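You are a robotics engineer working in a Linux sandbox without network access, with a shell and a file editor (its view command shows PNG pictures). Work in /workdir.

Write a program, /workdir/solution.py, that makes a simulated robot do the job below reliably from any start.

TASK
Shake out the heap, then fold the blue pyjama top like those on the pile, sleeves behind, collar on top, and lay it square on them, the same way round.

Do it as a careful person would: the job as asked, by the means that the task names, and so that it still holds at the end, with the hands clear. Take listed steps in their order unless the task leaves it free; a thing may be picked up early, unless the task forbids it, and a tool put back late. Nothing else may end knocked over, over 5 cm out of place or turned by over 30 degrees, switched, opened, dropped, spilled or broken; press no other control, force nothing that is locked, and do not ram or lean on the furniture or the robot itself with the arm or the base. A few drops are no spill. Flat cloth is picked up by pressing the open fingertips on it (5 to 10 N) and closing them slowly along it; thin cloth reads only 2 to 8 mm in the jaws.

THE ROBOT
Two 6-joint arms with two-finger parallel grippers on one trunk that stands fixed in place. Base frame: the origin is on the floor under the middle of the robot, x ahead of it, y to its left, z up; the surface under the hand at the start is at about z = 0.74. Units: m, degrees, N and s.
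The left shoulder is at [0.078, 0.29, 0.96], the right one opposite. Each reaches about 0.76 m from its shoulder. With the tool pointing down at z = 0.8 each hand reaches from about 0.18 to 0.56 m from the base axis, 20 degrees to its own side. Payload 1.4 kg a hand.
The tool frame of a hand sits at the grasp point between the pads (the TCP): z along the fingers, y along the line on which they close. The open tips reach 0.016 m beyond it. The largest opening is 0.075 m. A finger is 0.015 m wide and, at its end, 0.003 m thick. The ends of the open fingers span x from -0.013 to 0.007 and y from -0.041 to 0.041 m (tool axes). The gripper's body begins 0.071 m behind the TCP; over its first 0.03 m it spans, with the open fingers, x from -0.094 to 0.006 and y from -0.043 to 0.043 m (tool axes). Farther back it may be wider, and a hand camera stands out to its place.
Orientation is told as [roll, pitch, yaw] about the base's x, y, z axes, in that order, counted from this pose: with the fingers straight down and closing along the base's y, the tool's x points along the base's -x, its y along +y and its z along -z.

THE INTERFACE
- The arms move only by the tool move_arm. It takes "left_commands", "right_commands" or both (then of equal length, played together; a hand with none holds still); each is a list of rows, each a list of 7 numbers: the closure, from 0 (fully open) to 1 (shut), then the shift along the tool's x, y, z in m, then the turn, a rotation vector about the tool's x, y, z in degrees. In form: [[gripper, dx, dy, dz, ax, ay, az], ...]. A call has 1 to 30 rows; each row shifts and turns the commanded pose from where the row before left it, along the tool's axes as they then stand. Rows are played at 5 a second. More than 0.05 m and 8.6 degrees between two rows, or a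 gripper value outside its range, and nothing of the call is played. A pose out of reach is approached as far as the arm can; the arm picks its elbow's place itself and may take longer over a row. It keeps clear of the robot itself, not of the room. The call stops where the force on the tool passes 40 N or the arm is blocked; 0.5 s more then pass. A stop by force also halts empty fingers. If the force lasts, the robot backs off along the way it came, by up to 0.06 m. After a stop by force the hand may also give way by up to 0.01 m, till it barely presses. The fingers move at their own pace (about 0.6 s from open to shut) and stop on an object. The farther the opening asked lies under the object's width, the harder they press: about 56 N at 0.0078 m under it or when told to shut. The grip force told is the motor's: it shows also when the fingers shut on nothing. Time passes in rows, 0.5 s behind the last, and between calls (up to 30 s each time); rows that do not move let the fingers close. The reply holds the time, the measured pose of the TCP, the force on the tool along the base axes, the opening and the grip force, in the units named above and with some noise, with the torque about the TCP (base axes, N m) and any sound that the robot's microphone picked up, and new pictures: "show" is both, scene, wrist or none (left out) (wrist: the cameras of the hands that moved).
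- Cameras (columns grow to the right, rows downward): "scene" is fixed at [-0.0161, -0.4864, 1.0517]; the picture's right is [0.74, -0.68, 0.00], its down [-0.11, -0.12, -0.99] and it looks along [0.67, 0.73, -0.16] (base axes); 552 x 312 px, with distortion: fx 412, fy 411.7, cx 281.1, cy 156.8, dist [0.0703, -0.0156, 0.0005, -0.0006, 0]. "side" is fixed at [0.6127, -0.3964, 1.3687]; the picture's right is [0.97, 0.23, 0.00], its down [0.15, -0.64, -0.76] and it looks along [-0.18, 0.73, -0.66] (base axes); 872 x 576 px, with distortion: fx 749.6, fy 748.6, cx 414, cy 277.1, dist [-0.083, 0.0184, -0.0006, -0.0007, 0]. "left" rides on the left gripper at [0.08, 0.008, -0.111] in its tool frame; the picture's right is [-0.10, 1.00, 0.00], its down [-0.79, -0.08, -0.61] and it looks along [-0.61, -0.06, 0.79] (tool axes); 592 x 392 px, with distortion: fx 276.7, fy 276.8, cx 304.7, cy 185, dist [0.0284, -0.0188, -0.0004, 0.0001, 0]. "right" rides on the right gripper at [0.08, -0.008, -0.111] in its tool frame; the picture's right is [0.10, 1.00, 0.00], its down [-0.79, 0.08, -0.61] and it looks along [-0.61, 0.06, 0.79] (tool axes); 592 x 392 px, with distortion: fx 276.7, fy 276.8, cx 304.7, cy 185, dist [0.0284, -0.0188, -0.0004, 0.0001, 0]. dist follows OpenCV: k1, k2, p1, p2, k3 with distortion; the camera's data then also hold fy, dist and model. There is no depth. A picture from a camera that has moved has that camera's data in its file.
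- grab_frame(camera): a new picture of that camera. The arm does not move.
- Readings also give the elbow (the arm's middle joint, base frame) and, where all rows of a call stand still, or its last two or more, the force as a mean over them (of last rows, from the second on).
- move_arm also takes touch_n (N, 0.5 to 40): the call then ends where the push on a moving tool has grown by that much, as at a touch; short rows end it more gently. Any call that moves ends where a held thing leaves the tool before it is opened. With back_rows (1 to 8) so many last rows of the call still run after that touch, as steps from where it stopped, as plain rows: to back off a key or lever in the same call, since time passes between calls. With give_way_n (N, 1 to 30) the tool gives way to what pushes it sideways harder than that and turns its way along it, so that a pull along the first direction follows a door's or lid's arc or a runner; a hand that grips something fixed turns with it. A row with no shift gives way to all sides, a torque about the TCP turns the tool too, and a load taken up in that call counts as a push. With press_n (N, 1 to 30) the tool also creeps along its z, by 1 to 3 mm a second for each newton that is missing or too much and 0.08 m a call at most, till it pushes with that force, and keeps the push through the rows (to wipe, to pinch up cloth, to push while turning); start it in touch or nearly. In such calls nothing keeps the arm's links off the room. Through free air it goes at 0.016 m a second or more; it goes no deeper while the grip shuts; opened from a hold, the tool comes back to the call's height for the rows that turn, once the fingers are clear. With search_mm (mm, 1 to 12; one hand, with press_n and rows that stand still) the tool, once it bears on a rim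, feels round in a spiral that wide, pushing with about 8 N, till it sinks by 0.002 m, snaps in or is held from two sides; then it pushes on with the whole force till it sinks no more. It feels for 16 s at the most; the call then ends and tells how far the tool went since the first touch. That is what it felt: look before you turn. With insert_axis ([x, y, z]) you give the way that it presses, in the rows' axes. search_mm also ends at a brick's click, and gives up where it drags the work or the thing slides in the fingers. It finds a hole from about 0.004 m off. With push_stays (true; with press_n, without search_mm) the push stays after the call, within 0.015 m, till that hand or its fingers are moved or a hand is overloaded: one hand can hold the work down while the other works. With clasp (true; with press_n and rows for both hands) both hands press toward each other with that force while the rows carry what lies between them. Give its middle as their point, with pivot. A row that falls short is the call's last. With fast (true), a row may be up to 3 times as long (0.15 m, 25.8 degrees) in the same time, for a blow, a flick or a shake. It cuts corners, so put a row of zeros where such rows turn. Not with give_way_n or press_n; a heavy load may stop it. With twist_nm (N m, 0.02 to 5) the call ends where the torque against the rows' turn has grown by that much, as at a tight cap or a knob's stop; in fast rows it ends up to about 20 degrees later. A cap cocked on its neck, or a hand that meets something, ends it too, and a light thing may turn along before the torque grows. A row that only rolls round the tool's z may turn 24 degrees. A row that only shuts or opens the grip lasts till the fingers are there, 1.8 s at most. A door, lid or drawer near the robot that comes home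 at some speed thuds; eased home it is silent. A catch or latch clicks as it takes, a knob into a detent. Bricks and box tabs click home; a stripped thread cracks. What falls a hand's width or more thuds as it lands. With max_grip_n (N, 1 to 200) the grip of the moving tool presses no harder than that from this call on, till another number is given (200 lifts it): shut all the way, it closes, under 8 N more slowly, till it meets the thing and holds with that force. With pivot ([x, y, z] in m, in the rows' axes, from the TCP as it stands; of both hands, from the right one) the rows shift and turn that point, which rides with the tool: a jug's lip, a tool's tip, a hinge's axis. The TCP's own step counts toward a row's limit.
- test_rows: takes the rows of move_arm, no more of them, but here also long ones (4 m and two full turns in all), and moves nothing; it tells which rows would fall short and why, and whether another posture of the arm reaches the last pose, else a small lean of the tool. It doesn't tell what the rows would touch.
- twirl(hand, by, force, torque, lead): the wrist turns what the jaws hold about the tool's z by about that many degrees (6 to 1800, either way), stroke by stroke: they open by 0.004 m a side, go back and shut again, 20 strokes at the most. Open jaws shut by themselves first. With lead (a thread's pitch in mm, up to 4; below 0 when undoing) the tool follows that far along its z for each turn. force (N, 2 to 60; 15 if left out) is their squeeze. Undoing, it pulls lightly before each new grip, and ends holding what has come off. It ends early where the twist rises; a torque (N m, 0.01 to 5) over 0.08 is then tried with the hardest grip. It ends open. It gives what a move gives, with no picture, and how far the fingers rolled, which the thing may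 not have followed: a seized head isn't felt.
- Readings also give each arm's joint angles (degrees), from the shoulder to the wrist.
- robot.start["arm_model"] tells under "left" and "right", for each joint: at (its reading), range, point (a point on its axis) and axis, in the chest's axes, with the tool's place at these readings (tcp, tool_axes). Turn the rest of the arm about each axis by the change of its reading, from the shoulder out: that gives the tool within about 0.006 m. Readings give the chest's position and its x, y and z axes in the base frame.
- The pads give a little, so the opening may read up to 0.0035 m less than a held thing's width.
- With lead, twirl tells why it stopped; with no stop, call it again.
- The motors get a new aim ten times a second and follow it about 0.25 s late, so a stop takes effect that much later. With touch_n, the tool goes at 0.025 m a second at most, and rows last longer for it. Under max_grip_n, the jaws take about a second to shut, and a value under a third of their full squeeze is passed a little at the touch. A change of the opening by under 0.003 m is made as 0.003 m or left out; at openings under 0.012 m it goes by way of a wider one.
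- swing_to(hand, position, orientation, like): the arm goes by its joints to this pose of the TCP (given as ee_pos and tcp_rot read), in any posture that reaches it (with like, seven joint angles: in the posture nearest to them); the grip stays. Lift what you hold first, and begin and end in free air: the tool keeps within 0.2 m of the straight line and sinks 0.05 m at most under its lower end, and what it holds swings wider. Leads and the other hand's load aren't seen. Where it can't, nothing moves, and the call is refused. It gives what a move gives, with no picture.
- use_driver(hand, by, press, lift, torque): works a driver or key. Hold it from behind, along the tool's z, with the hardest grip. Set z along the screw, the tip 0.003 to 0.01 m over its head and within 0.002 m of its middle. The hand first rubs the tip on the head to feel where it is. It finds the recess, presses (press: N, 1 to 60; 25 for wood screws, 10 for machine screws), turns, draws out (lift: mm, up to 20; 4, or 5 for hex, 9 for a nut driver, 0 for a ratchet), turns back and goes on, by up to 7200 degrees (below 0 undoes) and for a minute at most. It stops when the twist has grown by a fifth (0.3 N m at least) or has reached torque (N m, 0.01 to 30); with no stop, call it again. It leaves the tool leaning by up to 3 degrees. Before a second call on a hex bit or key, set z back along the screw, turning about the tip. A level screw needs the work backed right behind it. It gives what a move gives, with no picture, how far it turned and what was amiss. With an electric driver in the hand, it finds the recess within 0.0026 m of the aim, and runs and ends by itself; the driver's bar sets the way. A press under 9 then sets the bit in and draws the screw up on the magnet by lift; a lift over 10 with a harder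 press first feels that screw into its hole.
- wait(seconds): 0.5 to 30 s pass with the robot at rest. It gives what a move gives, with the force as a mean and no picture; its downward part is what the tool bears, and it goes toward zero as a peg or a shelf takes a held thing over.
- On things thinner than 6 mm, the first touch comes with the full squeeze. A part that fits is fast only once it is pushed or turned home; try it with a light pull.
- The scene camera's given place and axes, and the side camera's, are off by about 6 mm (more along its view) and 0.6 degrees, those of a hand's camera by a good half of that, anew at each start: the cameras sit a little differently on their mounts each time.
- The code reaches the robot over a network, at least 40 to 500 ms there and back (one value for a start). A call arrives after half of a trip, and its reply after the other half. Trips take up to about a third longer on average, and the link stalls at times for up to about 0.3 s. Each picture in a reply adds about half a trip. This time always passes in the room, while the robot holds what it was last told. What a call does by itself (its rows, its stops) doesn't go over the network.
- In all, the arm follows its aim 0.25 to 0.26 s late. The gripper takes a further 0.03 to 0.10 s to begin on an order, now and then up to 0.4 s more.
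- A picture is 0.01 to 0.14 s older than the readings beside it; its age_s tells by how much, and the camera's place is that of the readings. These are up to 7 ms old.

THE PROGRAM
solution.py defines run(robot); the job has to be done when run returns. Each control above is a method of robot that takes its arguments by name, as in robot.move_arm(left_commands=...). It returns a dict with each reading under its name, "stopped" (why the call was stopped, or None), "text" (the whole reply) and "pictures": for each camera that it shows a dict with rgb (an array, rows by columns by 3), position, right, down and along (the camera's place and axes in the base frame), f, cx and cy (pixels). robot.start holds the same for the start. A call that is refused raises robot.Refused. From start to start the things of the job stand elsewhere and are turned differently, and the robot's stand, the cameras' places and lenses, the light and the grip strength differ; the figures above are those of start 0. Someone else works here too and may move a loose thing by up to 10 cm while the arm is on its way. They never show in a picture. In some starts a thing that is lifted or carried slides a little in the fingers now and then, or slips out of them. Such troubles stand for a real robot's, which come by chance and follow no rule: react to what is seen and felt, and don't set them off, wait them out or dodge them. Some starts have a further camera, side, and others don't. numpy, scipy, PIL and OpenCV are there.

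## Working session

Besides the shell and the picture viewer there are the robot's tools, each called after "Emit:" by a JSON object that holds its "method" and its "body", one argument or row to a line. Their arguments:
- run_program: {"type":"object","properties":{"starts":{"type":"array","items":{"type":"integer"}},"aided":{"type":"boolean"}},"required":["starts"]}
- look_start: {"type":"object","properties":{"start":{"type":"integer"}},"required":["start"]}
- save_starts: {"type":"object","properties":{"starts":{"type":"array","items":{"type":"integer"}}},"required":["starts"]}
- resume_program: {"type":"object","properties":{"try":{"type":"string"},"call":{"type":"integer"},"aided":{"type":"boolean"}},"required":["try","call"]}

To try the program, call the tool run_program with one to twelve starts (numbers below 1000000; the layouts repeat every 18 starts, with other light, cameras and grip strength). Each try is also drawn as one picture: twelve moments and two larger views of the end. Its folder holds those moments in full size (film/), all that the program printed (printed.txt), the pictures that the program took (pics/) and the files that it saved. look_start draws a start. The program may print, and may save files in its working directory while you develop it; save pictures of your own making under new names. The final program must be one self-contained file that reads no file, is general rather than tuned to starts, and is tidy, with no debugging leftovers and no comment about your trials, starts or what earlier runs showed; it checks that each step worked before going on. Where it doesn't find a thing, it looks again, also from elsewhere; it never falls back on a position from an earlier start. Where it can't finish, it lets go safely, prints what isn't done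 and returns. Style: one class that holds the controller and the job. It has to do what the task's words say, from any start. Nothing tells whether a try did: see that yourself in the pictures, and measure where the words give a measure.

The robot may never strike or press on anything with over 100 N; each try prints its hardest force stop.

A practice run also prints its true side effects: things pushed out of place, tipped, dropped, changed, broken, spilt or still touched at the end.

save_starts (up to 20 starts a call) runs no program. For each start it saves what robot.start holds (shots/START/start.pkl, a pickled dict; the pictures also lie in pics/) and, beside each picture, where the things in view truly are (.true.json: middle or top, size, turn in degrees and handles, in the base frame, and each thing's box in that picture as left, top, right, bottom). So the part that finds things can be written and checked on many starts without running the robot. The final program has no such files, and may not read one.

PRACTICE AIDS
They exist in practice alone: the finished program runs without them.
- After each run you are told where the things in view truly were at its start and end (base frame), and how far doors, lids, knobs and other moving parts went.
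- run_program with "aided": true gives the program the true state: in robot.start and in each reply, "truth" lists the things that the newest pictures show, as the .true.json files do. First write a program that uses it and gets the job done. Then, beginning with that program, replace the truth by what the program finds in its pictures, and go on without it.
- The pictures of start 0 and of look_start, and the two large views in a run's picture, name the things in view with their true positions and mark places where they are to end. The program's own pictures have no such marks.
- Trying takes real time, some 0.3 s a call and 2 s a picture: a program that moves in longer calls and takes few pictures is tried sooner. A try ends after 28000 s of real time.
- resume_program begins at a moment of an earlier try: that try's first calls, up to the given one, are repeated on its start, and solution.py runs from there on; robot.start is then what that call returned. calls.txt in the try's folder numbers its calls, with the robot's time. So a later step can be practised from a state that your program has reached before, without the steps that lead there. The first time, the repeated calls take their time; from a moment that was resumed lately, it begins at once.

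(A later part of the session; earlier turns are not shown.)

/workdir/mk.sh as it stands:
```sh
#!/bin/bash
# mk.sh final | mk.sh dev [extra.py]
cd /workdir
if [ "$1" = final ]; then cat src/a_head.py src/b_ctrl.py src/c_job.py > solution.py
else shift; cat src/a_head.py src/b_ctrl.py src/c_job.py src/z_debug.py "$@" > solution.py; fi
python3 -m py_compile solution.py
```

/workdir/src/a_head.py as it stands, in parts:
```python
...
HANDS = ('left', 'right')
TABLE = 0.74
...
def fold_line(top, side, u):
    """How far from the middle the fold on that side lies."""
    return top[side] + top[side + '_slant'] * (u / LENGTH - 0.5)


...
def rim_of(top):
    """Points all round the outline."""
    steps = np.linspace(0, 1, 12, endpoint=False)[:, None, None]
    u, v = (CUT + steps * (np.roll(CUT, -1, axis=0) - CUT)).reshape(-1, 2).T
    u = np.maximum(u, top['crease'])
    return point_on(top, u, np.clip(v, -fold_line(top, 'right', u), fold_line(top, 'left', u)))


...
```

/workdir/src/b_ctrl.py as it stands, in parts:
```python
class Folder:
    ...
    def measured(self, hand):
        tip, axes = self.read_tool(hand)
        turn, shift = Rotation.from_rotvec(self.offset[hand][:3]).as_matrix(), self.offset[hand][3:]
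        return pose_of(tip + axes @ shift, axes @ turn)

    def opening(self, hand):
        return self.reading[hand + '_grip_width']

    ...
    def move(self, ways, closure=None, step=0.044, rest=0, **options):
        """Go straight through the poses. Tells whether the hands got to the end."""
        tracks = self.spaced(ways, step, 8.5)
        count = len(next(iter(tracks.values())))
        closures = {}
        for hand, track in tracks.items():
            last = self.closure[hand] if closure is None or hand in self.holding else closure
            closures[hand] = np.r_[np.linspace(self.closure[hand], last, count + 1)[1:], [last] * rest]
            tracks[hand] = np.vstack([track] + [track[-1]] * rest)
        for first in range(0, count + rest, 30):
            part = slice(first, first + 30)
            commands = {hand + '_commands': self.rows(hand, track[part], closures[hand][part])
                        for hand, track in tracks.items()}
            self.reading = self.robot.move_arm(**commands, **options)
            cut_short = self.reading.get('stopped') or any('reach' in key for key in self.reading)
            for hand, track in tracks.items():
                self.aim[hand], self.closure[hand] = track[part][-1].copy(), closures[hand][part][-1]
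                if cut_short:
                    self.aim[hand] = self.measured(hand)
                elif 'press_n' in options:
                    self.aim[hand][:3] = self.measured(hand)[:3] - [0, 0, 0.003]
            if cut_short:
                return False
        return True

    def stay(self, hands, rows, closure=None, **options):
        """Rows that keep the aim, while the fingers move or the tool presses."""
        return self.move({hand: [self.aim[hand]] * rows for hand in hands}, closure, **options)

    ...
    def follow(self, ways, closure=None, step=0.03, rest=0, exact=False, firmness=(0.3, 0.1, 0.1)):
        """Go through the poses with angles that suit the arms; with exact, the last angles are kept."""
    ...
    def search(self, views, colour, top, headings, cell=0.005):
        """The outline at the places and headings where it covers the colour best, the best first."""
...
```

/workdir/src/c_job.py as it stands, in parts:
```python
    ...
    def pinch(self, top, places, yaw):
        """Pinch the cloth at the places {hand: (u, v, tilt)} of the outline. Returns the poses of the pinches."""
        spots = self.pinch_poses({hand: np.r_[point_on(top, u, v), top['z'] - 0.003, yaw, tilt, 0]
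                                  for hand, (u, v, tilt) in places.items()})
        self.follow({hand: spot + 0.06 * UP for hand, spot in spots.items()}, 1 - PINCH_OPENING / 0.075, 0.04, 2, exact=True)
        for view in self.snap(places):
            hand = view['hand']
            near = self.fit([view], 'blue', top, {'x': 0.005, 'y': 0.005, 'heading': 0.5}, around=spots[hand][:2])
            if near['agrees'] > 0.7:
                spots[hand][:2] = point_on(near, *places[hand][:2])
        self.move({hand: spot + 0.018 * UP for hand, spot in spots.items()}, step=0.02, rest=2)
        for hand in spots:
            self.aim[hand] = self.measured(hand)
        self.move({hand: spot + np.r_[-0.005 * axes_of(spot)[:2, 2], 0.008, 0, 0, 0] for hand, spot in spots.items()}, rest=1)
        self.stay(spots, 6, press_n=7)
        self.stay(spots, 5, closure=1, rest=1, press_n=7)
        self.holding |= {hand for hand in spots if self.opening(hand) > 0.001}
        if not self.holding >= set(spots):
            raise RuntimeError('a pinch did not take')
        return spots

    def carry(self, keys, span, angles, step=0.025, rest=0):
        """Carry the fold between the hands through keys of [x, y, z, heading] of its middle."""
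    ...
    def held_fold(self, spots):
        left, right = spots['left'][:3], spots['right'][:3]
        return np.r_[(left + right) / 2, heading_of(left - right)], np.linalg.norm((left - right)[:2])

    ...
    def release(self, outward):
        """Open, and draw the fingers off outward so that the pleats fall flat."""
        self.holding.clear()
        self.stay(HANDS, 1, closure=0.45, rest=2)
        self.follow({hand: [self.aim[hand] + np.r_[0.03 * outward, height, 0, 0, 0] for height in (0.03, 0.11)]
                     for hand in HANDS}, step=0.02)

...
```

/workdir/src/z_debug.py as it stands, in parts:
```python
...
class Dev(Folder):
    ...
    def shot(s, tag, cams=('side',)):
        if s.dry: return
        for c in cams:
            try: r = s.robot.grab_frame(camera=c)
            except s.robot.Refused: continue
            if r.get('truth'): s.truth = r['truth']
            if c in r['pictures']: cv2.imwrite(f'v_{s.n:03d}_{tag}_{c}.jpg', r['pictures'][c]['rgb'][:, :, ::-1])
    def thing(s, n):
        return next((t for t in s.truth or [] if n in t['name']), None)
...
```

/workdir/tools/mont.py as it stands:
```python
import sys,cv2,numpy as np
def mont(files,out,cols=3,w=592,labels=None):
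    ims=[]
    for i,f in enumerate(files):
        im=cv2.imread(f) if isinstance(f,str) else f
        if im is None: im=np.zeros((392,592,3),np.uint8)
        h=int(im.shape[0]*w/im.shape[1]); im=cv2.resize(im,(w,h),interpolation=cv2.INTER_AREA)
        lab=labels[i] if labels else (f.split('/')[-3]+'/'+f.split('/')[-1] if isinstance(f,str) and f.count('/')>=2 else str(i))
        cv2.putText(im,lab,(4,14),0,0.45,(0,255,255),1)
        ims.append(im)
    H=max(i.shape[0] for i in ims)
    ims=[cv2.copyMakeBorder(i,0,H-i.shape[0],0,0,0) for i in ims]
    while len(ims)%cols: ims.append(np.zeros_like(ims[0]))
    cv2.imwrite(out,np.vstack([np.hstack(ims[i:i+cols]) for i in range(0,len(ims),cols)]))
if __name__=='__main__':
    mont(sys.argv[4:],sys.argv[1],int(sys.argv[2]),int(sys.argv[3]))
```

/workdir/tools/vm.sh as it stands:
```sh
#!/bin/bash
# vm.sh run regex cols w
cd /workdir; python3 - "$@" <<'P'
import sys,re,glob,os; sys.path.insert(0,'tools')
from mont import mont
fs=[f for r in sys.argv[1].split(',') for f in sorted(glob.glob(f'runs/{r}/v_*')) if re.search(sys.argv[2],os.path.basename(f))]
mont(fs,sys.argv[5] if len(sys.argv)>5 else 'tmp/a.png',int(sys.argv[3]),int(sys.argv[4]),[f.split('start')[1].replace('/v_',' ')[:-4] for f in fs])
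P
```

View /workdir/tmp/a.png

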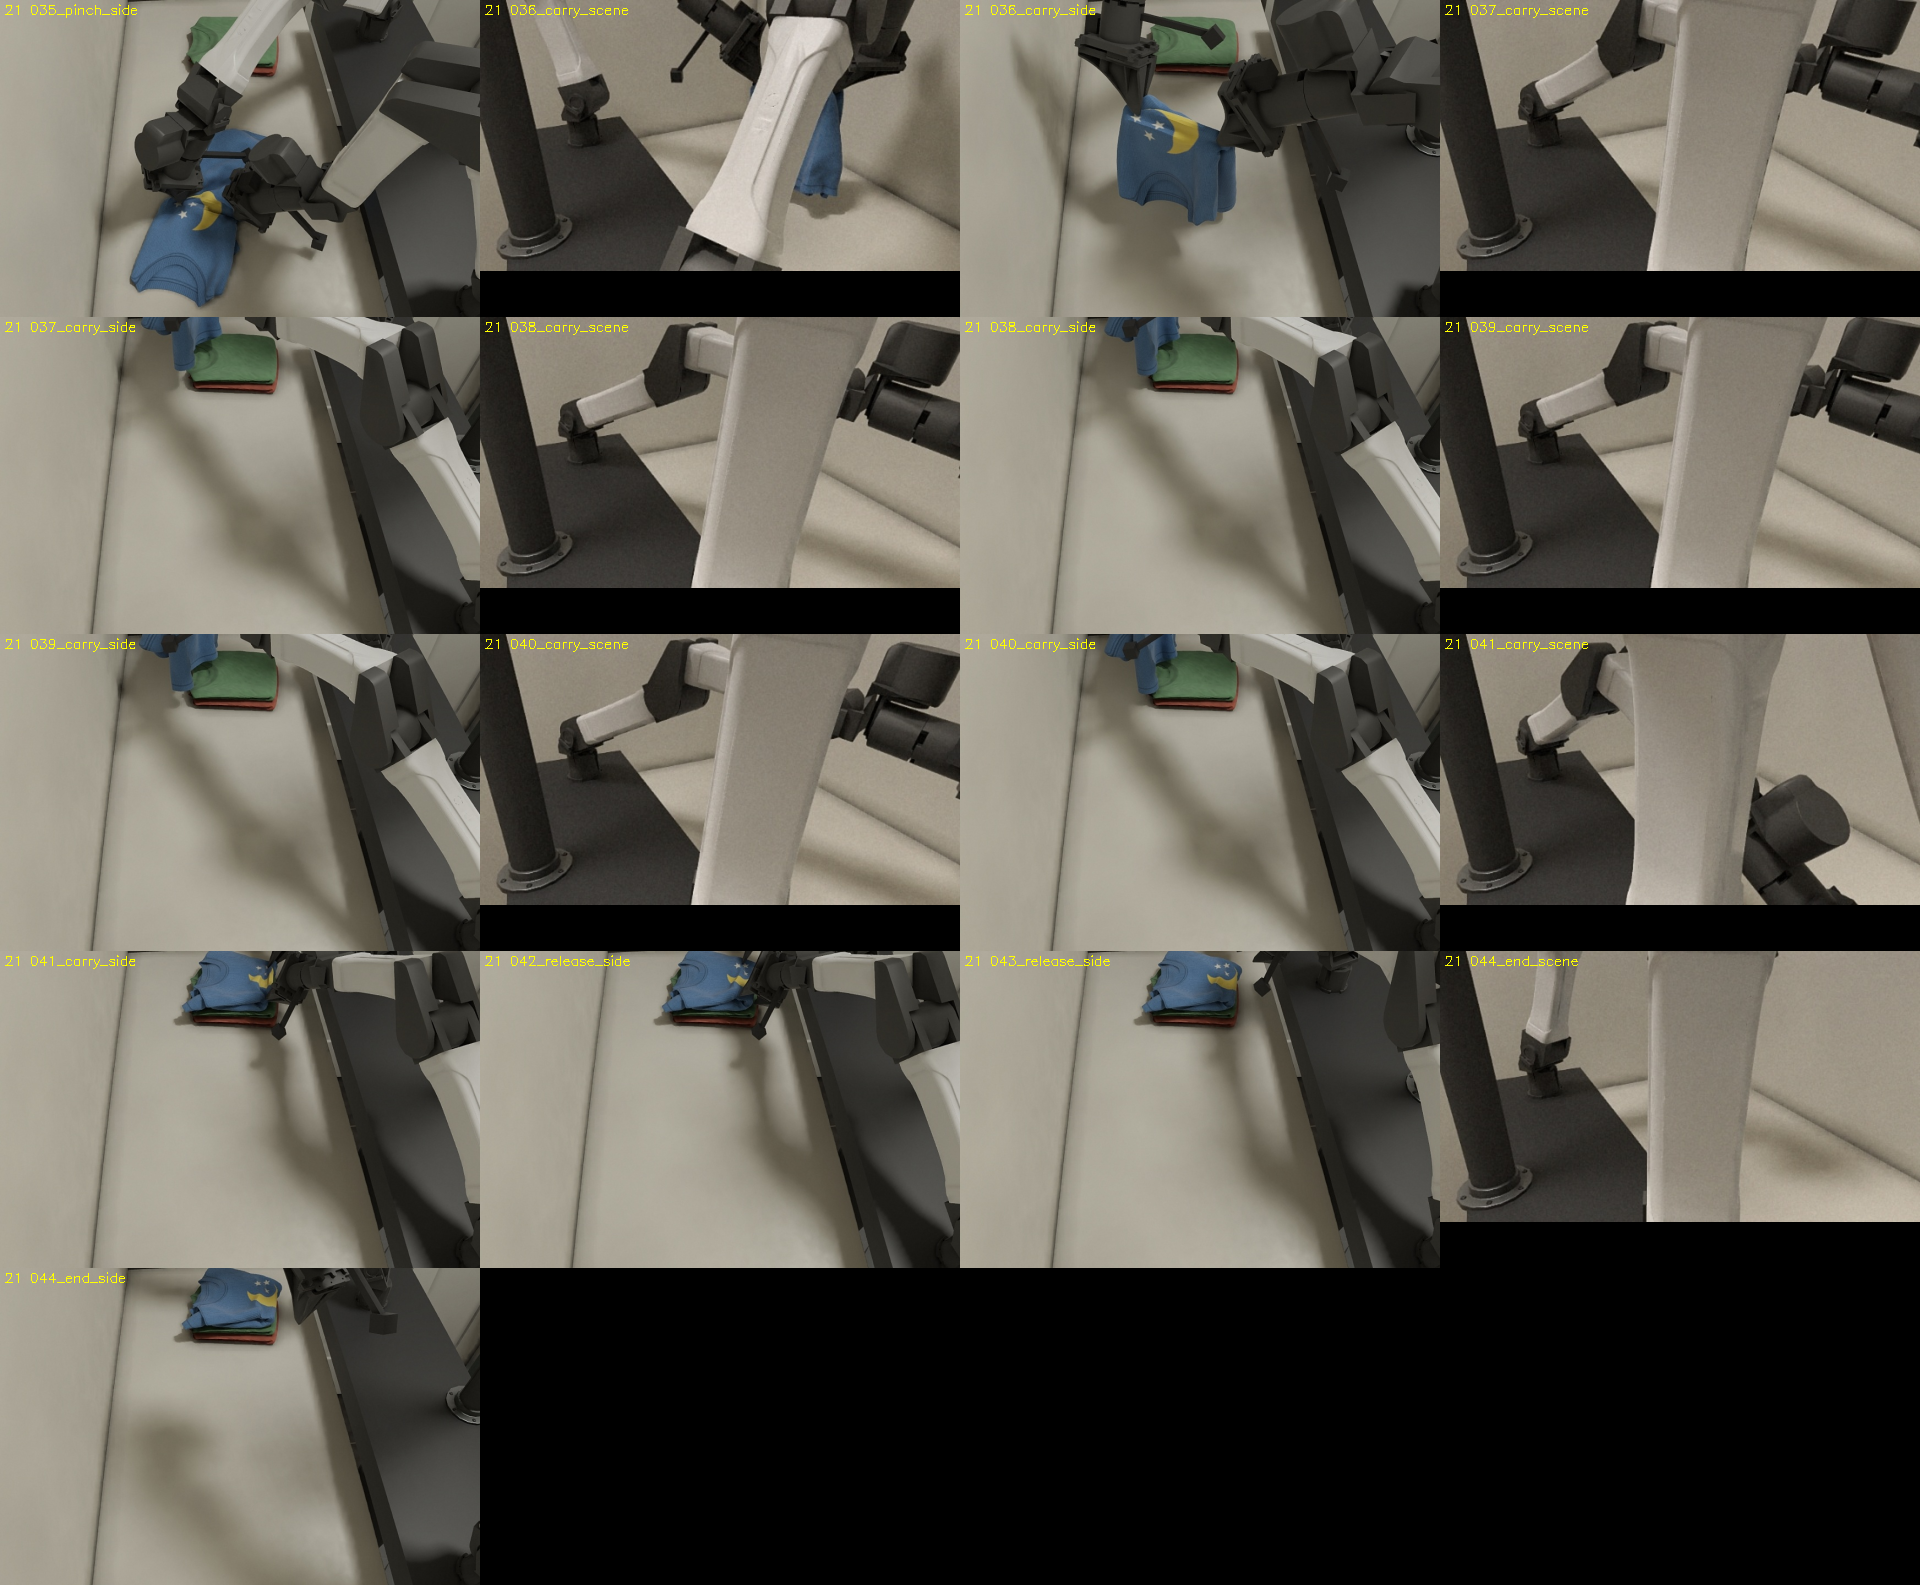

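```bash
cd /workdir && python3 - <<'P'
import cv2,numpy as np,sys,glob
sys.path.insert(0,'tools')
def crop(f,size=480):
    im=cv2.imread(f); b=im.astype(int); m=((b[...,0]-b[...,2])>25).astype(np.uint8); m=cv2.erode(m,np.ones((3,3)))
    ys,xs=np.nonzero(m)
    if len(xs)<30: return None
    cx,cy=(xs.min()+xs.max())//2,(ys.min()+ys.max())//2; r=max(np.ptp(xs),np.ptp(ys))//2+25
    p=cv2.copyMakeBorder(im,r,r,r,r,cv2.BORDER_CONSTANT); c=cv2.resize(p[cy:cy+2*r,cx:cx+2*r],(size,size),interpolation=cv2.INTER_CUBIC)
    cv2.putText(c,f.split('start')[1].replace('/v_',' ')[:-4],(4,16),0,0.55,(0,255,255),1); return c
open('tools/zoom.py','w').write('''import cv2,numpy as np,sys,glob,re,os
def crop(f,size):
    im=cv2.imread(f); b=im.astype(int); m=((b[...,0]-b[...,2])>25).astype(np.uint8); m=cv2.erode(m,np.ones((3,3)))
    ys,xs=np.nonzero(m)
    if len(xs)<200: return None
    cx,cy=(xs.min()+xs.max())//2,(ys.min()+ys.max())//2; r=max(np.ptp(xs),np.ptp(ys))//2+25
    p=cv2.copyMakeBorder(im,r,r,r,r,cv2.BORDER_CONSTANT); c=cv2.resize(p[cy:cy+2*r,cx:cx+2*r],(size,size),interpolation=cv2.INTER_CUBIC)
    cv2.putText(c,f.split('runs/')[1].replace('_start','s').replace('/v_',' ')[:-4],(4,16),0,0.5,(0,255,255),1); return c
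os.chdir('/workdir')
fs=[f for r in sys.argv[1].split(',') for f in sorted(glob.glob(f'runs/{r}/v_*')) if re.search(sys.argv[2],os.path.basename(f))]
cols,size=int(sys.argv[3]),int(sys.argv[4]); ims=[c for c in (crop(f,size) for f in fs) if c is not None]
ims+=[np.zeros((size,size,3),np.uint8)]*(-len(ims)%cols)
cv2.imwrite(sys.argv[5] if len(sys.argv)>5 else 'tmp/a.png',np.vstack([np.hstack(ims[i:i+cols]) for i in range(0,len(ims),cols)]))
''')
P
python3 tools/zoom.py 010_start21,010_start25 '_0(3[4-9]|4[0-4])_(pinch|carry|release|end)' 6 330
```

```text
(no output)
```

View /workdir/tmp/a.png

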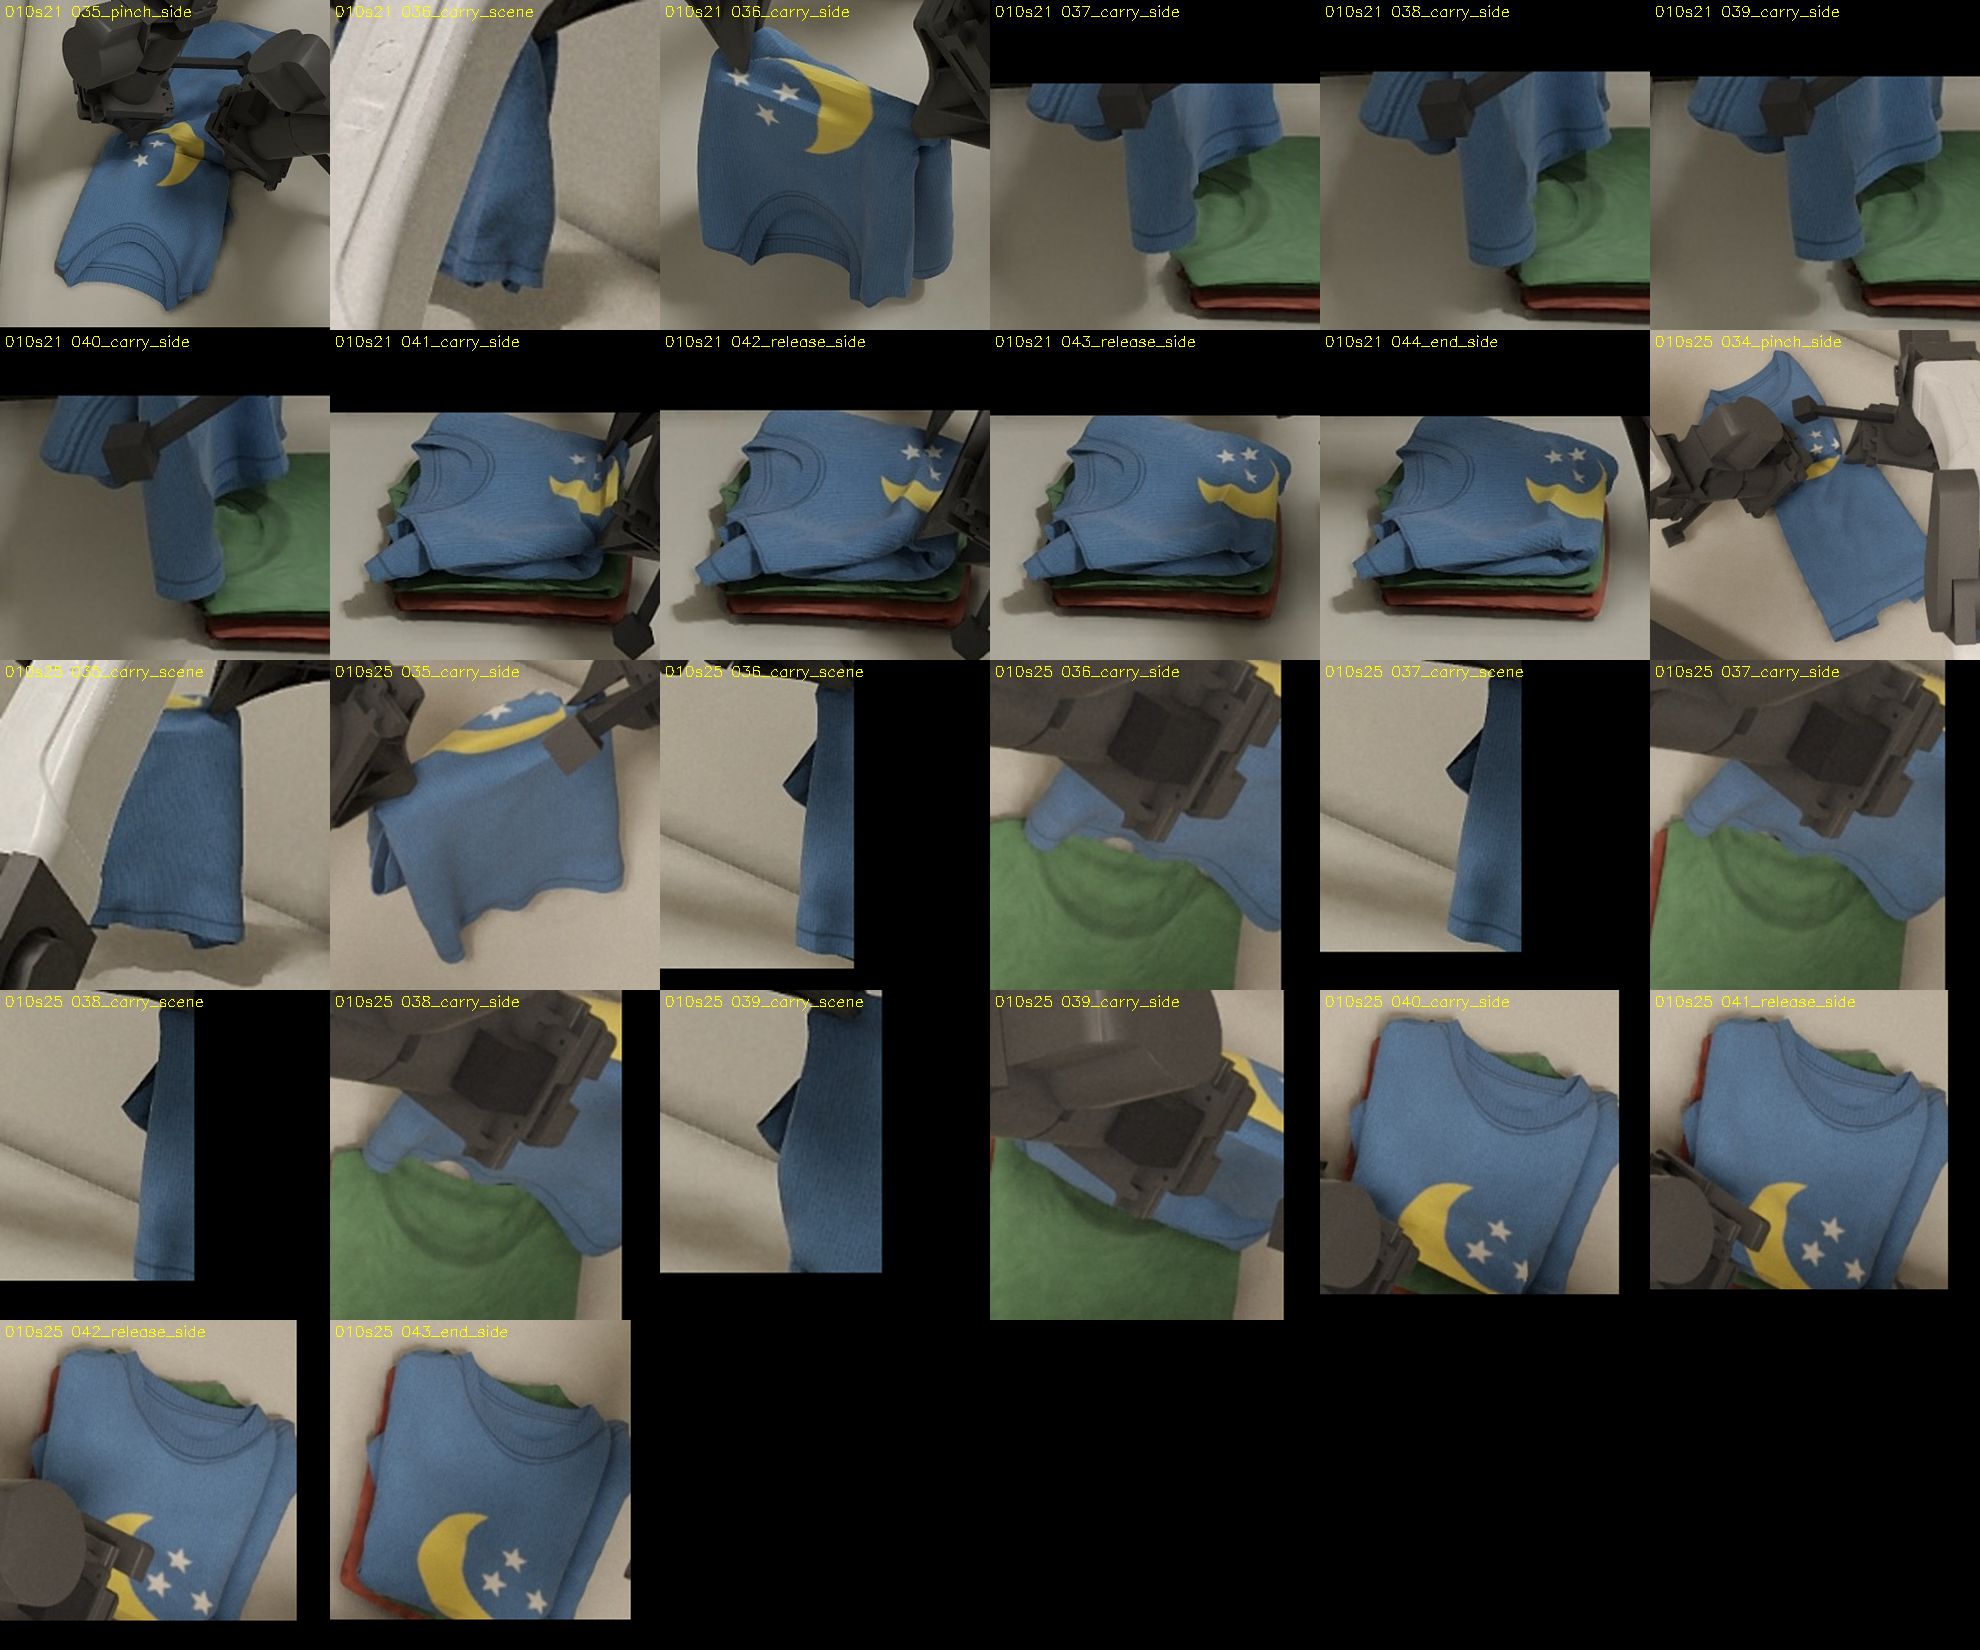

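```bash
cd /workdir && python3 -c "
import json,glob
for f in sorted(glob.glob('shots/14/pics/*side*.true.json')):
    print(json.dumps(json.load(open(f)))[:2500])
"; ls runs/010_start14/pics | tail -8; grep -n "" runs/010_start14/calls.txt | tail -22; cat runs/010_start14/printed.txt; grep -n "STOP\|near\|press\| T" runs/010_start15/log.txt | cut -c1-250 | sed 's/out of reach, approached as far as the arm can//' | head -60
```

```text
{"time_s": 0.0, "things": [{"name": "blue pyjama top", "centre": [0.469, -0.07, 0.742], "corners": [[0.234, -0.232, 0.742], [0.578, -0.325, 0.743], [0.589, 0.179, 0.743], [0.241, 0.101, 0.742]], "top_z": 0.748, "own_corners": [[0.241, 0.101, 0.742], [0.234, -0.232, 0.742], [0.578, -0.325, 0.743], [0.589, 0.179, 0.743]], "lies_open": 1.0, "neck": [0.672, -0.075, 0.742], "box": [255, 90, 587, 456]}, {"name": "folded green pyjama top", "centre": [0.458, -0.477, 0.771], "size": [0.189, 0.229, 0.021], "yaw": -110.0, "tilt": 0, "foot_top_z": [0.761, 0.782], "box": [704, 191, 880, 333]}, {"name": "folded red pyjama top", "centre": [0.457, -0.47, 0.75], "size": [0.189, 0.229, 0.021], "yaw": -113.0, "tilt": 0, "foot_top_z": [0.738, 0.762], "box": [689, 283, 753, 353]}]}
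081_right.json
081_right.png
082_side.json
082_side.png
083_side.json
083_side.png
084_scene.json
084_scene.png
54:54 72.5 s move_arm
55:55 72.6 s grab_frame
56:56 72.8 s grab_frame
57:57 76.5 s move_arm
58:58 76.6 s grab_frame
59:59 76.8 s grab_frame
60:60 78.3 s move_arm
61:61 78.4 s grab_frame
62:62 80.5 s move_arm
63:63 80.6 s grab_frame
64:64 84.4 s move_arm
65:65 84.5 s grab_frame
66:66 84.7 s grab_frame
67:67 85.6 s grab_frame
68:68 85.8 s grab_frame
69:69 85.9 s grab_frame
70:70 89.3 s move_arm
71:71 89.4 s grab_frame
72:72 89.6 s grab_frame
73:73 90.5 s grab_frame
74:74 90.7 s grab_frame
75:75 90.9 s grab_frame
Not done: the pile is out of reach
real 599
2:  TRUE centre=[0.463, 0.074, 0.742] neck=[0.666, 0.07, 0.742] [[0.234, 0.244, 0.742], [0.229, -0.089, 0.742]] neck seen [0.67  0.078]
6:  TRUE centre=[0.463, 0.074, 0.742] neck=[0.666, 0.07, 0.742] [[0.234, 0.244, 0.742], [0.229, -0.089, 0.742]] neck seen [0.669 0.077]
7:#3 21s find_pil n9 |l [ 0.302 -0.009  1.05 ] [-55.  19.  -0.] e[0. 0. 0.] F-3 w0.0 |r [ 0.344 -0.361  1.03 ] [-1.  7. -1.] e[0. 0. 0.] F2 w0.0 STOP None [('left hand ', 'row 9 (row 9: joint 4 at its end
10:  TRUE centre=[0.474, -0.341, 0.771] yaw=-89.0  neck seen [ 0.566 -0.334]
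13:  TRUE centre=[0.463, 0.074, 0.742] neck=[0.666, 0.07, 0.742] [[0.234, 0.244, 0.742], [0.229, -0.089, 0.742]] neck seen [0.669 0.08 ]
14:#6 33s shake_an n5 |l [0.402 0.317 0.996] [-1.  4.  2.] e[0. 0. 0.] F-2 w0.0 |r [0.29  0.052 0.953] [2. 1. 4.] e[0. 0. 0.] F-2 w0.0 STOP None [('left hand ', 'row 5 (row 5: joint 4 at its end (1 is at 
15:#7 35s shake_an n2 |l [0.412 0.322 0.997] [-0.  5.  2.] e[0. 0. 0.] F-2 w0.0 |r [0.299 0.052 0.95 ] [0. 1. 3.] e[0. 0. 0.] F-2 w0.0 STOP None [('left hand ', 'row 2 (row 2: joint 4 at its end (1 is at 
18:   near right d[0.6 3.5] agrees 1.00
21:#12 46s pinch n6 |r [0.262 0.176 0.752] [-17.  -6.   0.] e[0. 0. 3.] F10 w60.1 T-0.10 lean0.2
22:#13 50s pinch n5 |r [0.258 0.178 0.751] [-17.  -7.   0.] e[0. 0. 3.] F8 w4.4 T0.02 lean0.4
25:   near left d[-24.9   4.5] agrees 1.00
28:#18 62s pinch n6 |l [0.611 0.175 0.741] [-0. 27.  0.] e[0. 0. 3.] F9 w60.0 T-0.09 lean0.2
29:#19 71s pinch n5 |l [0.621 0.173 0.741] [-0. 29.  0.] e[0. 0. 3.] F10 w3.9 T0.02 lean0.2
38:  TRUE centre=[0.404, 0.057, 0.746] neck=[0.373, 0.252, 0.742] [[0.326, -0.176, 0.742], [0.521, -0.174, 0.742]] neck seen [0.375 0.26 ]
40:   near left d[-12.6   3.5] agrees 1.00
41:   near right d[1.5 3.1] agrees 0.93
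44:#30 122s pinch n6 |l [0.45  0.223 0.741] [91. -0.  0.] e[0. 0. 3.] F12 w60.0 T-0.36 lean0.4 |r [ 0.464 -0.141  0.749] [90. -1.  0.] e[0. 0. 3.] F9 w60.0 T0.05 lean0.2
45:#31 130s pinch n5 |l [0.448 0.221 0.74 ] [91. -1.  1.] e[0. 0. 3.] F8 w4.1 T0.03 lean0.8 |r [ 0.467 -0.142  0.749] [90. -1. -0.] e[0. 0. 3.] F9 w3.7 T0.06 lean-0.2
52:  TRUE centre=[0.374, 0.059, 0.749] neck=[0.391, 0.254, 0.742] [[0.329, -0.17, 0.742], [0.428, -0.166, 0.742]] neck seen [0.389 0.259]
53:#37 159s find_pil n11 |l [ 0.301 -0.007  1.044] [-54.  18.   1.] e[0. 0. 0.] F-3 w0.0 |r [ 0.393 -0.338  1.031] [-1. 10.  0.] e[0. 0. 0.] F-2 w0.0 STOP None [('left hand ', 'row 11 (row 11: joint 4 at 
54:#38 160s find_pil n2 |l [ 0.3   -0.012  1.046] [-56.  18.   1.] e[0. 0. 0.] F-4 w0.0 |r [ 0.393 -0.338  1.031] [ 0. 10. -0.] e[0. 0. 0.] F-1 w0.0 STOP None [('left hand ', 'row 2 (row 2: joint 4 at its
55:#39 162s find_pil n2 |l [ 0.299 -0.015  1.047] [-58.  18.   1.] e[0. 0. 0.] F-4 w0.0 |r [ 0.392 -0.337  1.029] [ 1.  9. -1.] e[0. 0. 0.] F2 w0.0 STOP None [('left hand ', 'row 2 (row 2: joint 4 at its 
57:  TRUE centre=[0.474, -0.341, 0.771] yaw=-89.0  neck seen [ 0.571 -0.335]
60:   near right d[4.9 0.4] agrees 0.61
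63:#44 177s pinch n6 |r [0.446 0.046 0.751] [-0. 10. -1.] e[0. 0. 3.] F11 w60.1 T0.37 lean-0.6
64:#45 180s pinch n5 |r [0.447 0.043 0.751] [-0. 10. -1.] e[0. 0. 3.] F10 w2.2 T0.10 lean-1.2
67:   near left d[ 7.3 -3.2] agrees 0.89
70:#50 194s pinch n6 |l [0.316 0.05  0.744] [-1. 18.  0.] e[0. 0. 3.] F12 w60.1 T-0.26 lean0.4
71:#51 202s pinch n5 |l [0.319 0.051 0.744] [-1. 18.  1.] e[0. 0. 3.] F9 w6.0 T-0.06 lean0.7
74:#54 224s carry n21 |l [ 0.534 -0.274  0.951] [-86.  55.  47.] e[0. 0. 0.] F1 w4.4 |r [ 0.534 -0.407  0.922] [-87.   5.  35.] e[0. 0. 0.] F-1 w2.0 STOP None [('left hand ', 'row 14 (row 14: the arm is s
75:#55 227s carry n11 |l [ 0.522 -0.271  0.933] [-87.  53.  43.] e[0. 0. 0.] F0 w4.4 |r [ 0.524 -0.406  0.916] [-87.   4.  35.] e[0. 0. 0.] F0 w2.0 STOP None [('left hand ', 'row 3 (row 3: the arm is stre
82:  TRUE centre=[0.469, -0.331, 0.798] neck=[0.565, -0.319, 0.783] [[0.535, -0.231, 0.779], [0.572, -0.436, 0.795]] neck seen [ 0.574 -0.317]
```

```bash
cd /workdir && cat > tools/state.py <<'P'
import sys,pickle,numpy as np
# state.py run  -> literal state for a resumed experiment
L=pickle.load(open(f'/workdir/runs/{sys.argv[1]}/log.pkl','rb')); upto=int(sys.argv[2]) if len(sys.argv)>2 else 999
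L=[e for e in L if e[1]<=upto]
off=[e[3] for e in L if e[0]=='views'][-1]
f=lambda t:{k:round(float(v),4) for k,v in t.items() if k!='offsets'}
blue=[e[3] for e in L if e[0]=='locate' and e[2]=='blue']; green=[e[3] for e in L if e[0]=='locate' and e[2]=='green']
print('STATE =',dict(offset={h:np.round(v,5).tolist() for h,v in off.items()},top=f(blue[-1]),first=f(blue[1]),pile=f(green[-1])))
print('''def restore(s):
    s.offset = {h: np.array(v) for h, v in STATE['offset'].items()}; s.aim = {h: s.measured(h) for h in HANDS}
    s.wall = rim_of(STATE['first'])[:, 0].max() + 0.008; s.pile = STATE['pile']; s.right_wall = rim_of(s.pile)[:, 1].min() - 0.08
    return STATE['top']
def tell(s, tag, cams=('side', 'scene')):
    s.n += 1; s.shot(tag, cams); T = s.thing('blue')
    if T:
        c = np.array(T['own_corners']); print('  TELL', s.n, tag, 'hem gap %.3f' % np.linalg.norm(c[0] - c[1]), c.tolist(), 'neck', T['neck'], 'top', T['top_z'], 'corners', T['corners'])''')
P
python3 tools/state.py 010_start14 > dev/st14.py; cat > dev/g1.py <<'P'
def main(s):
    top = restore(s)
    places = {'left': (0.21, fold_line(top, 'left', 0.21) + 0.002, 42), 'right': (0.21, 0.012 - fold_line(top, 'right', 0.21), -8)}
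    spots = s.pinch(top, places, top['heading'] - 90)
    now = {h: s.measured(h) for h in HANDS}; print(spots, now)
    (x, y, _, heading), span = s.held_fold(now)
    ang = {h: (now[h][3] - heading - 360 * (now[h][3] > heading), now[h][4], 0) for h in HANDS}; print(ang, span)
    tell(s, 'pinched')
    s.carry([[x, y, TABLE + 0.03, heading], [x, y, 0.87, heading]], span, ang, 0.02, 2); tell(s, 'half')
    s.carry([[x, y, 1.0, heading]], span, ang, 0.02, 4); tell(s, 'hang')
    s.carry([[0.42, 0.0, 1.0, 90]], span, {'left': (-180, 42, 0), 'right': (-180, -8, 0)}, 0.02, 4); tell(s, 'turned')
    for d in (0.01, 0.02):
        s.carry([[0.42, 0.0, 1.0, 90]], span + d, {'left': (-180, 42, 0), 'right': (-180, -8, 0)}, 0.02, 4); tell(s, f'span{d}')
    s.carry([[0.42, 0.0, 1.0, 90]], span + 0.01, {'left': (-180, 60, 0), 'right': (-180, -26, 0)}, 0.02, 4); tell(s, 'innerup')
    s.carry([[0.42, 0.0, 1.0, 90]], span + 0.01, {'left': (-180, 25, 0), 'right': (-180, -8, 0)}, 0.02, 4); tell(s, 'innerdown')
    ang = {'left': (-180, 42, 0), 'right': (-180, -8, 0)}
    s.carry([[0.55, 0.0, 1.0, 90]], span + 0.01, ang, 0.02, 4); tell(s, 'far')
    ang = {'left': (-180, 42, 25), 'right': (-180, -8, 25)}
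    s.carry([[0.55, 0.0, 0.955, 90], [0.43, 0, 0.83, 90]], span + 0.01, ang, 0.015); tell(s, 'laying')
    s.carry([[0.37, 0.0, 0.775, 90], [0.345, 0, 0.768, 90]], span + 0.01, ang, 0.015); tell(s, 'laid')
    s.release(np.array([-1.0, 0]))
    s.follow({'left': [0.25, 0.25, 0.99, 0, 0, 0], 'right': [0.25, -0.25, 0.99, 0, 0, 0]}); tell(s, 'done')
P
./mk.sh dev dev/st14.py dev/g1.py; cat dev/st14.py | head -1
```

```text
STATE = {'offset': {'left': [-0.00839, -0.01068, -0.05833, 0.0027, 0.00234, -0.00664], 'right': [0.00318, -0.00386, 0.0063, -0.00397, -0.00255, -0.00285]}, 'top': {'x': 0.3233, 'y': -0.1492, 'z': 0.746, 'heading': 58.9545, 'scale': 0.9911, 'crease': -1.0, 'left': 0.0953, 'left_slant': 0.003, 'right': 0.0771, 'right_slant': 0.0189, 'seen': 1.0, 'agrees': 0.9903, 'sticks_out': 0.0057}, 'first': {'x': 0.2416, 'y': -0.0662, 'z': 0.743, 'heading': -1.6604, 'scale': 1.0009, 'crease': -1.0, 'left': 1.0, 'left_slant': 0.0, 'right': 1.0, 'right_slant': 0.0, 'seen': 1.0, 'agrees': 0.9821, 'sticks_out': 0.0015}, 'pile': {'x': 0.1401, 'y': -0.3739, 'z': 0.7809, 'heading': -19.4852, 'scale': 0.9818, 'crease': 0.233, 'left': 0.089, 'left_slant': 0.0, 'right': 0.089, 'right_slant': 0.0, 'seen': 0.9314, 'agrees': 0.9868, 'sticks_out': 0.004}}
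```

Emit:
{"method": "resume_program", "body": {
  "try": "010_start14",
  "call": 75,
  "aided": true
}}

```text
start 14: the program ran to its end; ended at 106 s after 15 calls; force stops 0; side effects: pyjama top is still touched; picture: runs/011_start14/film.png
truly, at the start (base frame, m): blue pyjama top middle [0.469, -0.07, 0.742], its own corners (two of the hem, then the upper outer ends) [[0.241, 0.101, 0.742], [0.234, -0.232, 0.742], [0.578, -0.325, 0.743], [0.589, 0.179, 0.743]], the middle of its top edge [0.672, -0.075, 0.742], 100% lying open; folded green pyjama top middle [0.458, -0.477, 0.771], turned -110.0 degrees; folded red pyjama top middle [0.457, -0.47, 0.75], turned -113.0 degrees
truly, at the end (base frame, m): blue pyjama top middle [0.45, 0.033, 0.776], its own corners (two of the hem, then the upper outer ends) [[0.293, -0.123, 0.742], [0.405, -0.099, 0.742], [0.438, 0.14, 0.741], [0.531, 0.05, 0.769]], the middle of its top edge [0.547, 0.147, 0.744], 35% lying open
Not done: the top slipped from a hand
real 165
```

```bash
cd /workdir && cut -c1-300 runs/011_start14/log.txt; tools/vm.sh 011_start14 '.' 4 480
```

```text
#1 95s pinch n14 |l [0.342 0.08  0.802] [-32.  41.  -0.] e[-6.  1. -1.] F2 w60.0 |r [0.482 0.001 0.808] [-29.   8.   1.] e[-3.  5.  5.] F-0 w60.0
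   near left d[ 5.2 -3.2] agrees 1.00
   near right d[-2.9  2.3] agrees 0.72
#2 97s pinch n3 |l [0.348 0.077 0.759] [-32.  41.  -0.] e[-5.  1. -2.] F3 w60.0 |r [ 0.477 -0.     0.766] [-30.   7.   0.] e[-6.  1.  5.] F-0 w60.0
#3 98s pinch n1 |l [0.35  0.078 0.751] [-31.  42.   0.] e[-0.  0.  0.] F2 w60.0 |r [ 0.481 -0.001  0.752] [-31.   8.  -0.] e[-1.  1.  1.] F2 w60.0
#4 100s pinch n6 |l [0.359 0.073 0.748] [-31.  43.   0.] e[0. 0. 3.] F4 w60.0 T0.06 lean0.1 |r [ 0.481 -0.001  0.749] [-31.   8.  -0.] e[0. 0. 3.] F8 w60.0 T-0.18 lean-0.1
#5 102s pinch n5 |l [0.359 0.073 0.748] [-31.  43.  -0.] e[0. 0. 0.] F5 w35.0 T-0.11 lean-0.2 |r [0.484 0.003 0.751] [-31.   8.   1.] e[0. 0. 0.] F4 w36.7 T0.02 lean1.1 STOP stopped in row 2 (left hand): the held thing left the tool; the commanded pose is now the measured one []
{'left': array([  0.353,   0.076,   0.743, -31.045,  42.   ,   0.   ]), 'right': array([  0.483,  -0.002,   0.743, -31.045,   8.   ,   0.   ])} {'left': array([  0.359,   0.073,   0.748, -30.801,  43.376,  -0.167]), 'right': array([  0.484,   0.003,   0.751, -30.823,   7.815,   1.057])}
{'left': (np.float64(-181.62693499767613), np.float64(43.37576909563886), 0), 'right': (np.float64(-181.6490177519867), np.float64(7.815316753600938), 0)} 0.1436258605121227
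  TELL 6 pinched hem gap 0.047 [[0.289, -0.128, 0.742], [0.335, -0.135, 0.741], [0.425, 0.18, 0.741], [0.534, 0.11, 0.746]] neck [0.529, 0.214, 0.744] top 0.77 corners [[0.408, -0.174, 0.742], [0.6, 0.171, 0.745], [0.461, 0.25, 0.75], [0.252, -0.1, 0.743]]
#7 105s carry n7 |l [0.358 0.071 0.869] [-31.  48.   1.] e[-1. -1. -1.] F-2 w0.0 |r [0.485 0.002 0.866] [-31.   6.   6.] e[ 1. -0. -4.] F-2 w5.5
```

View /workdir/tmp/a.png

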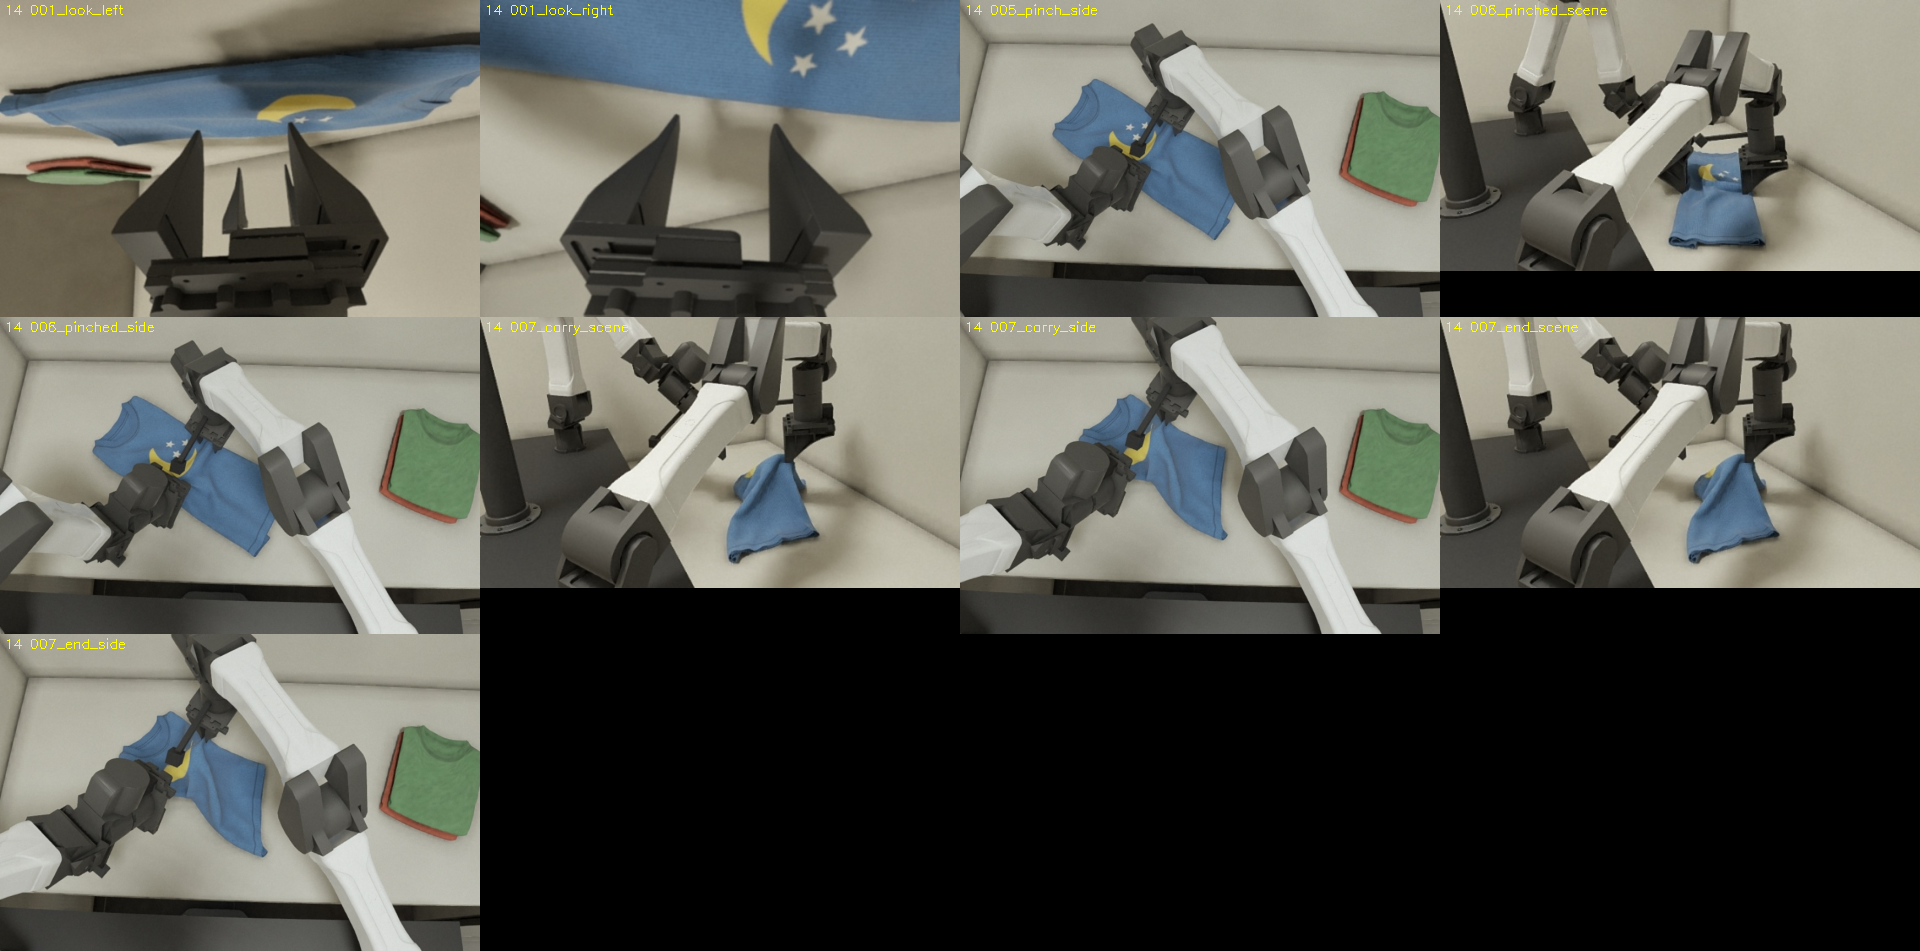

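```bash
cd /workdir && python3 - <<'P'
s=open('src/c_job.py').read()
s=s.replace("""        self.stay(spots, 5, closure=1, rest=1, press_n=7)
        self.holding |= {hand for hand in spots if self.opening(hand) > 0.001}
""","""        for rows in (5, 3, 3):
            if self.stay(spots, rows, closure=1, rest=1, press_n=7):
                break
        self.holding |= {hand for hand in spots if 0.001 < self.opening(hand) < 0.02}
""")
open('src/c_job.py','w').write(s)
s=open('src/b_ctrl.py').read()
s=s.replace("""                if cut_short:
                    self.aim[hand] = self.measured(hand)
""","""                if cut_short:
                    self.aim[hand] = self.measured(hand)
                    if hand not in self.holding:
                        self.closure[hand] = float(np.clip(1 - self.opening(hand) / 0.075, 0, 1))
""")
open('src/b_ctrl.py','w').write(s)
s=open('dev/g1.py').read()
s=s.replace("0.21) + 0.002, 42","0.21) - 0.005, 42")
open('dev/g1.py','w').write(s)
P
./mk.sh dev dev/st14.py dev/g1.py
```

```text
(no output)
```

Emit:
{"method": "resume_program", "body": {
  "try": "010_start14",
  "call": 75,
  "aided": true
}}

```text
start 14: the program ran to its end; ended at 149 s after 69 calls; force stops 0; side effects: none; picture: runs/012_start14/film.png
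truly, at the start (base frame, m): blue pyjama top middle [0.469, -0.07, 0.742], its own corners (two of the hem, then the upper outer ends) [[0.241, 0.101, 0.742], [0.234, -0.232, 0.742], [0.578, -0.325, 0.743], [0.589, 0.179, 0.743]], the middle of its top edge [0.672, -0.075, 0.742], 100% lying open; folded green pyjama top middle [0.458, -0.477, 0.771], turned -110.0 degrees; folded red pyjama top middle [0.457, -0.47, 0.75], turned -113.0 degrees
truly, at the end (base frame, m): blue pyjama top middle [0.42, 0.004, 0.756], its own corners (two of the hem, then the upper outer ends) [[0.498, 0.079, 0.745], [0.505, -0.037, 0.745], [0.48, 0.015, 0.743], [0.491, 0.033, 0.744]], the middle of its top edge [0.531, 0.009, 0.742], 30% lying open; folded green pyjama top middle [0.458, -0.477, 0.771], turned -110.0 degrees; folded red pyjama top middle [0.457, -0.47, 0.75], turned -113.0 degrees
real 482
```

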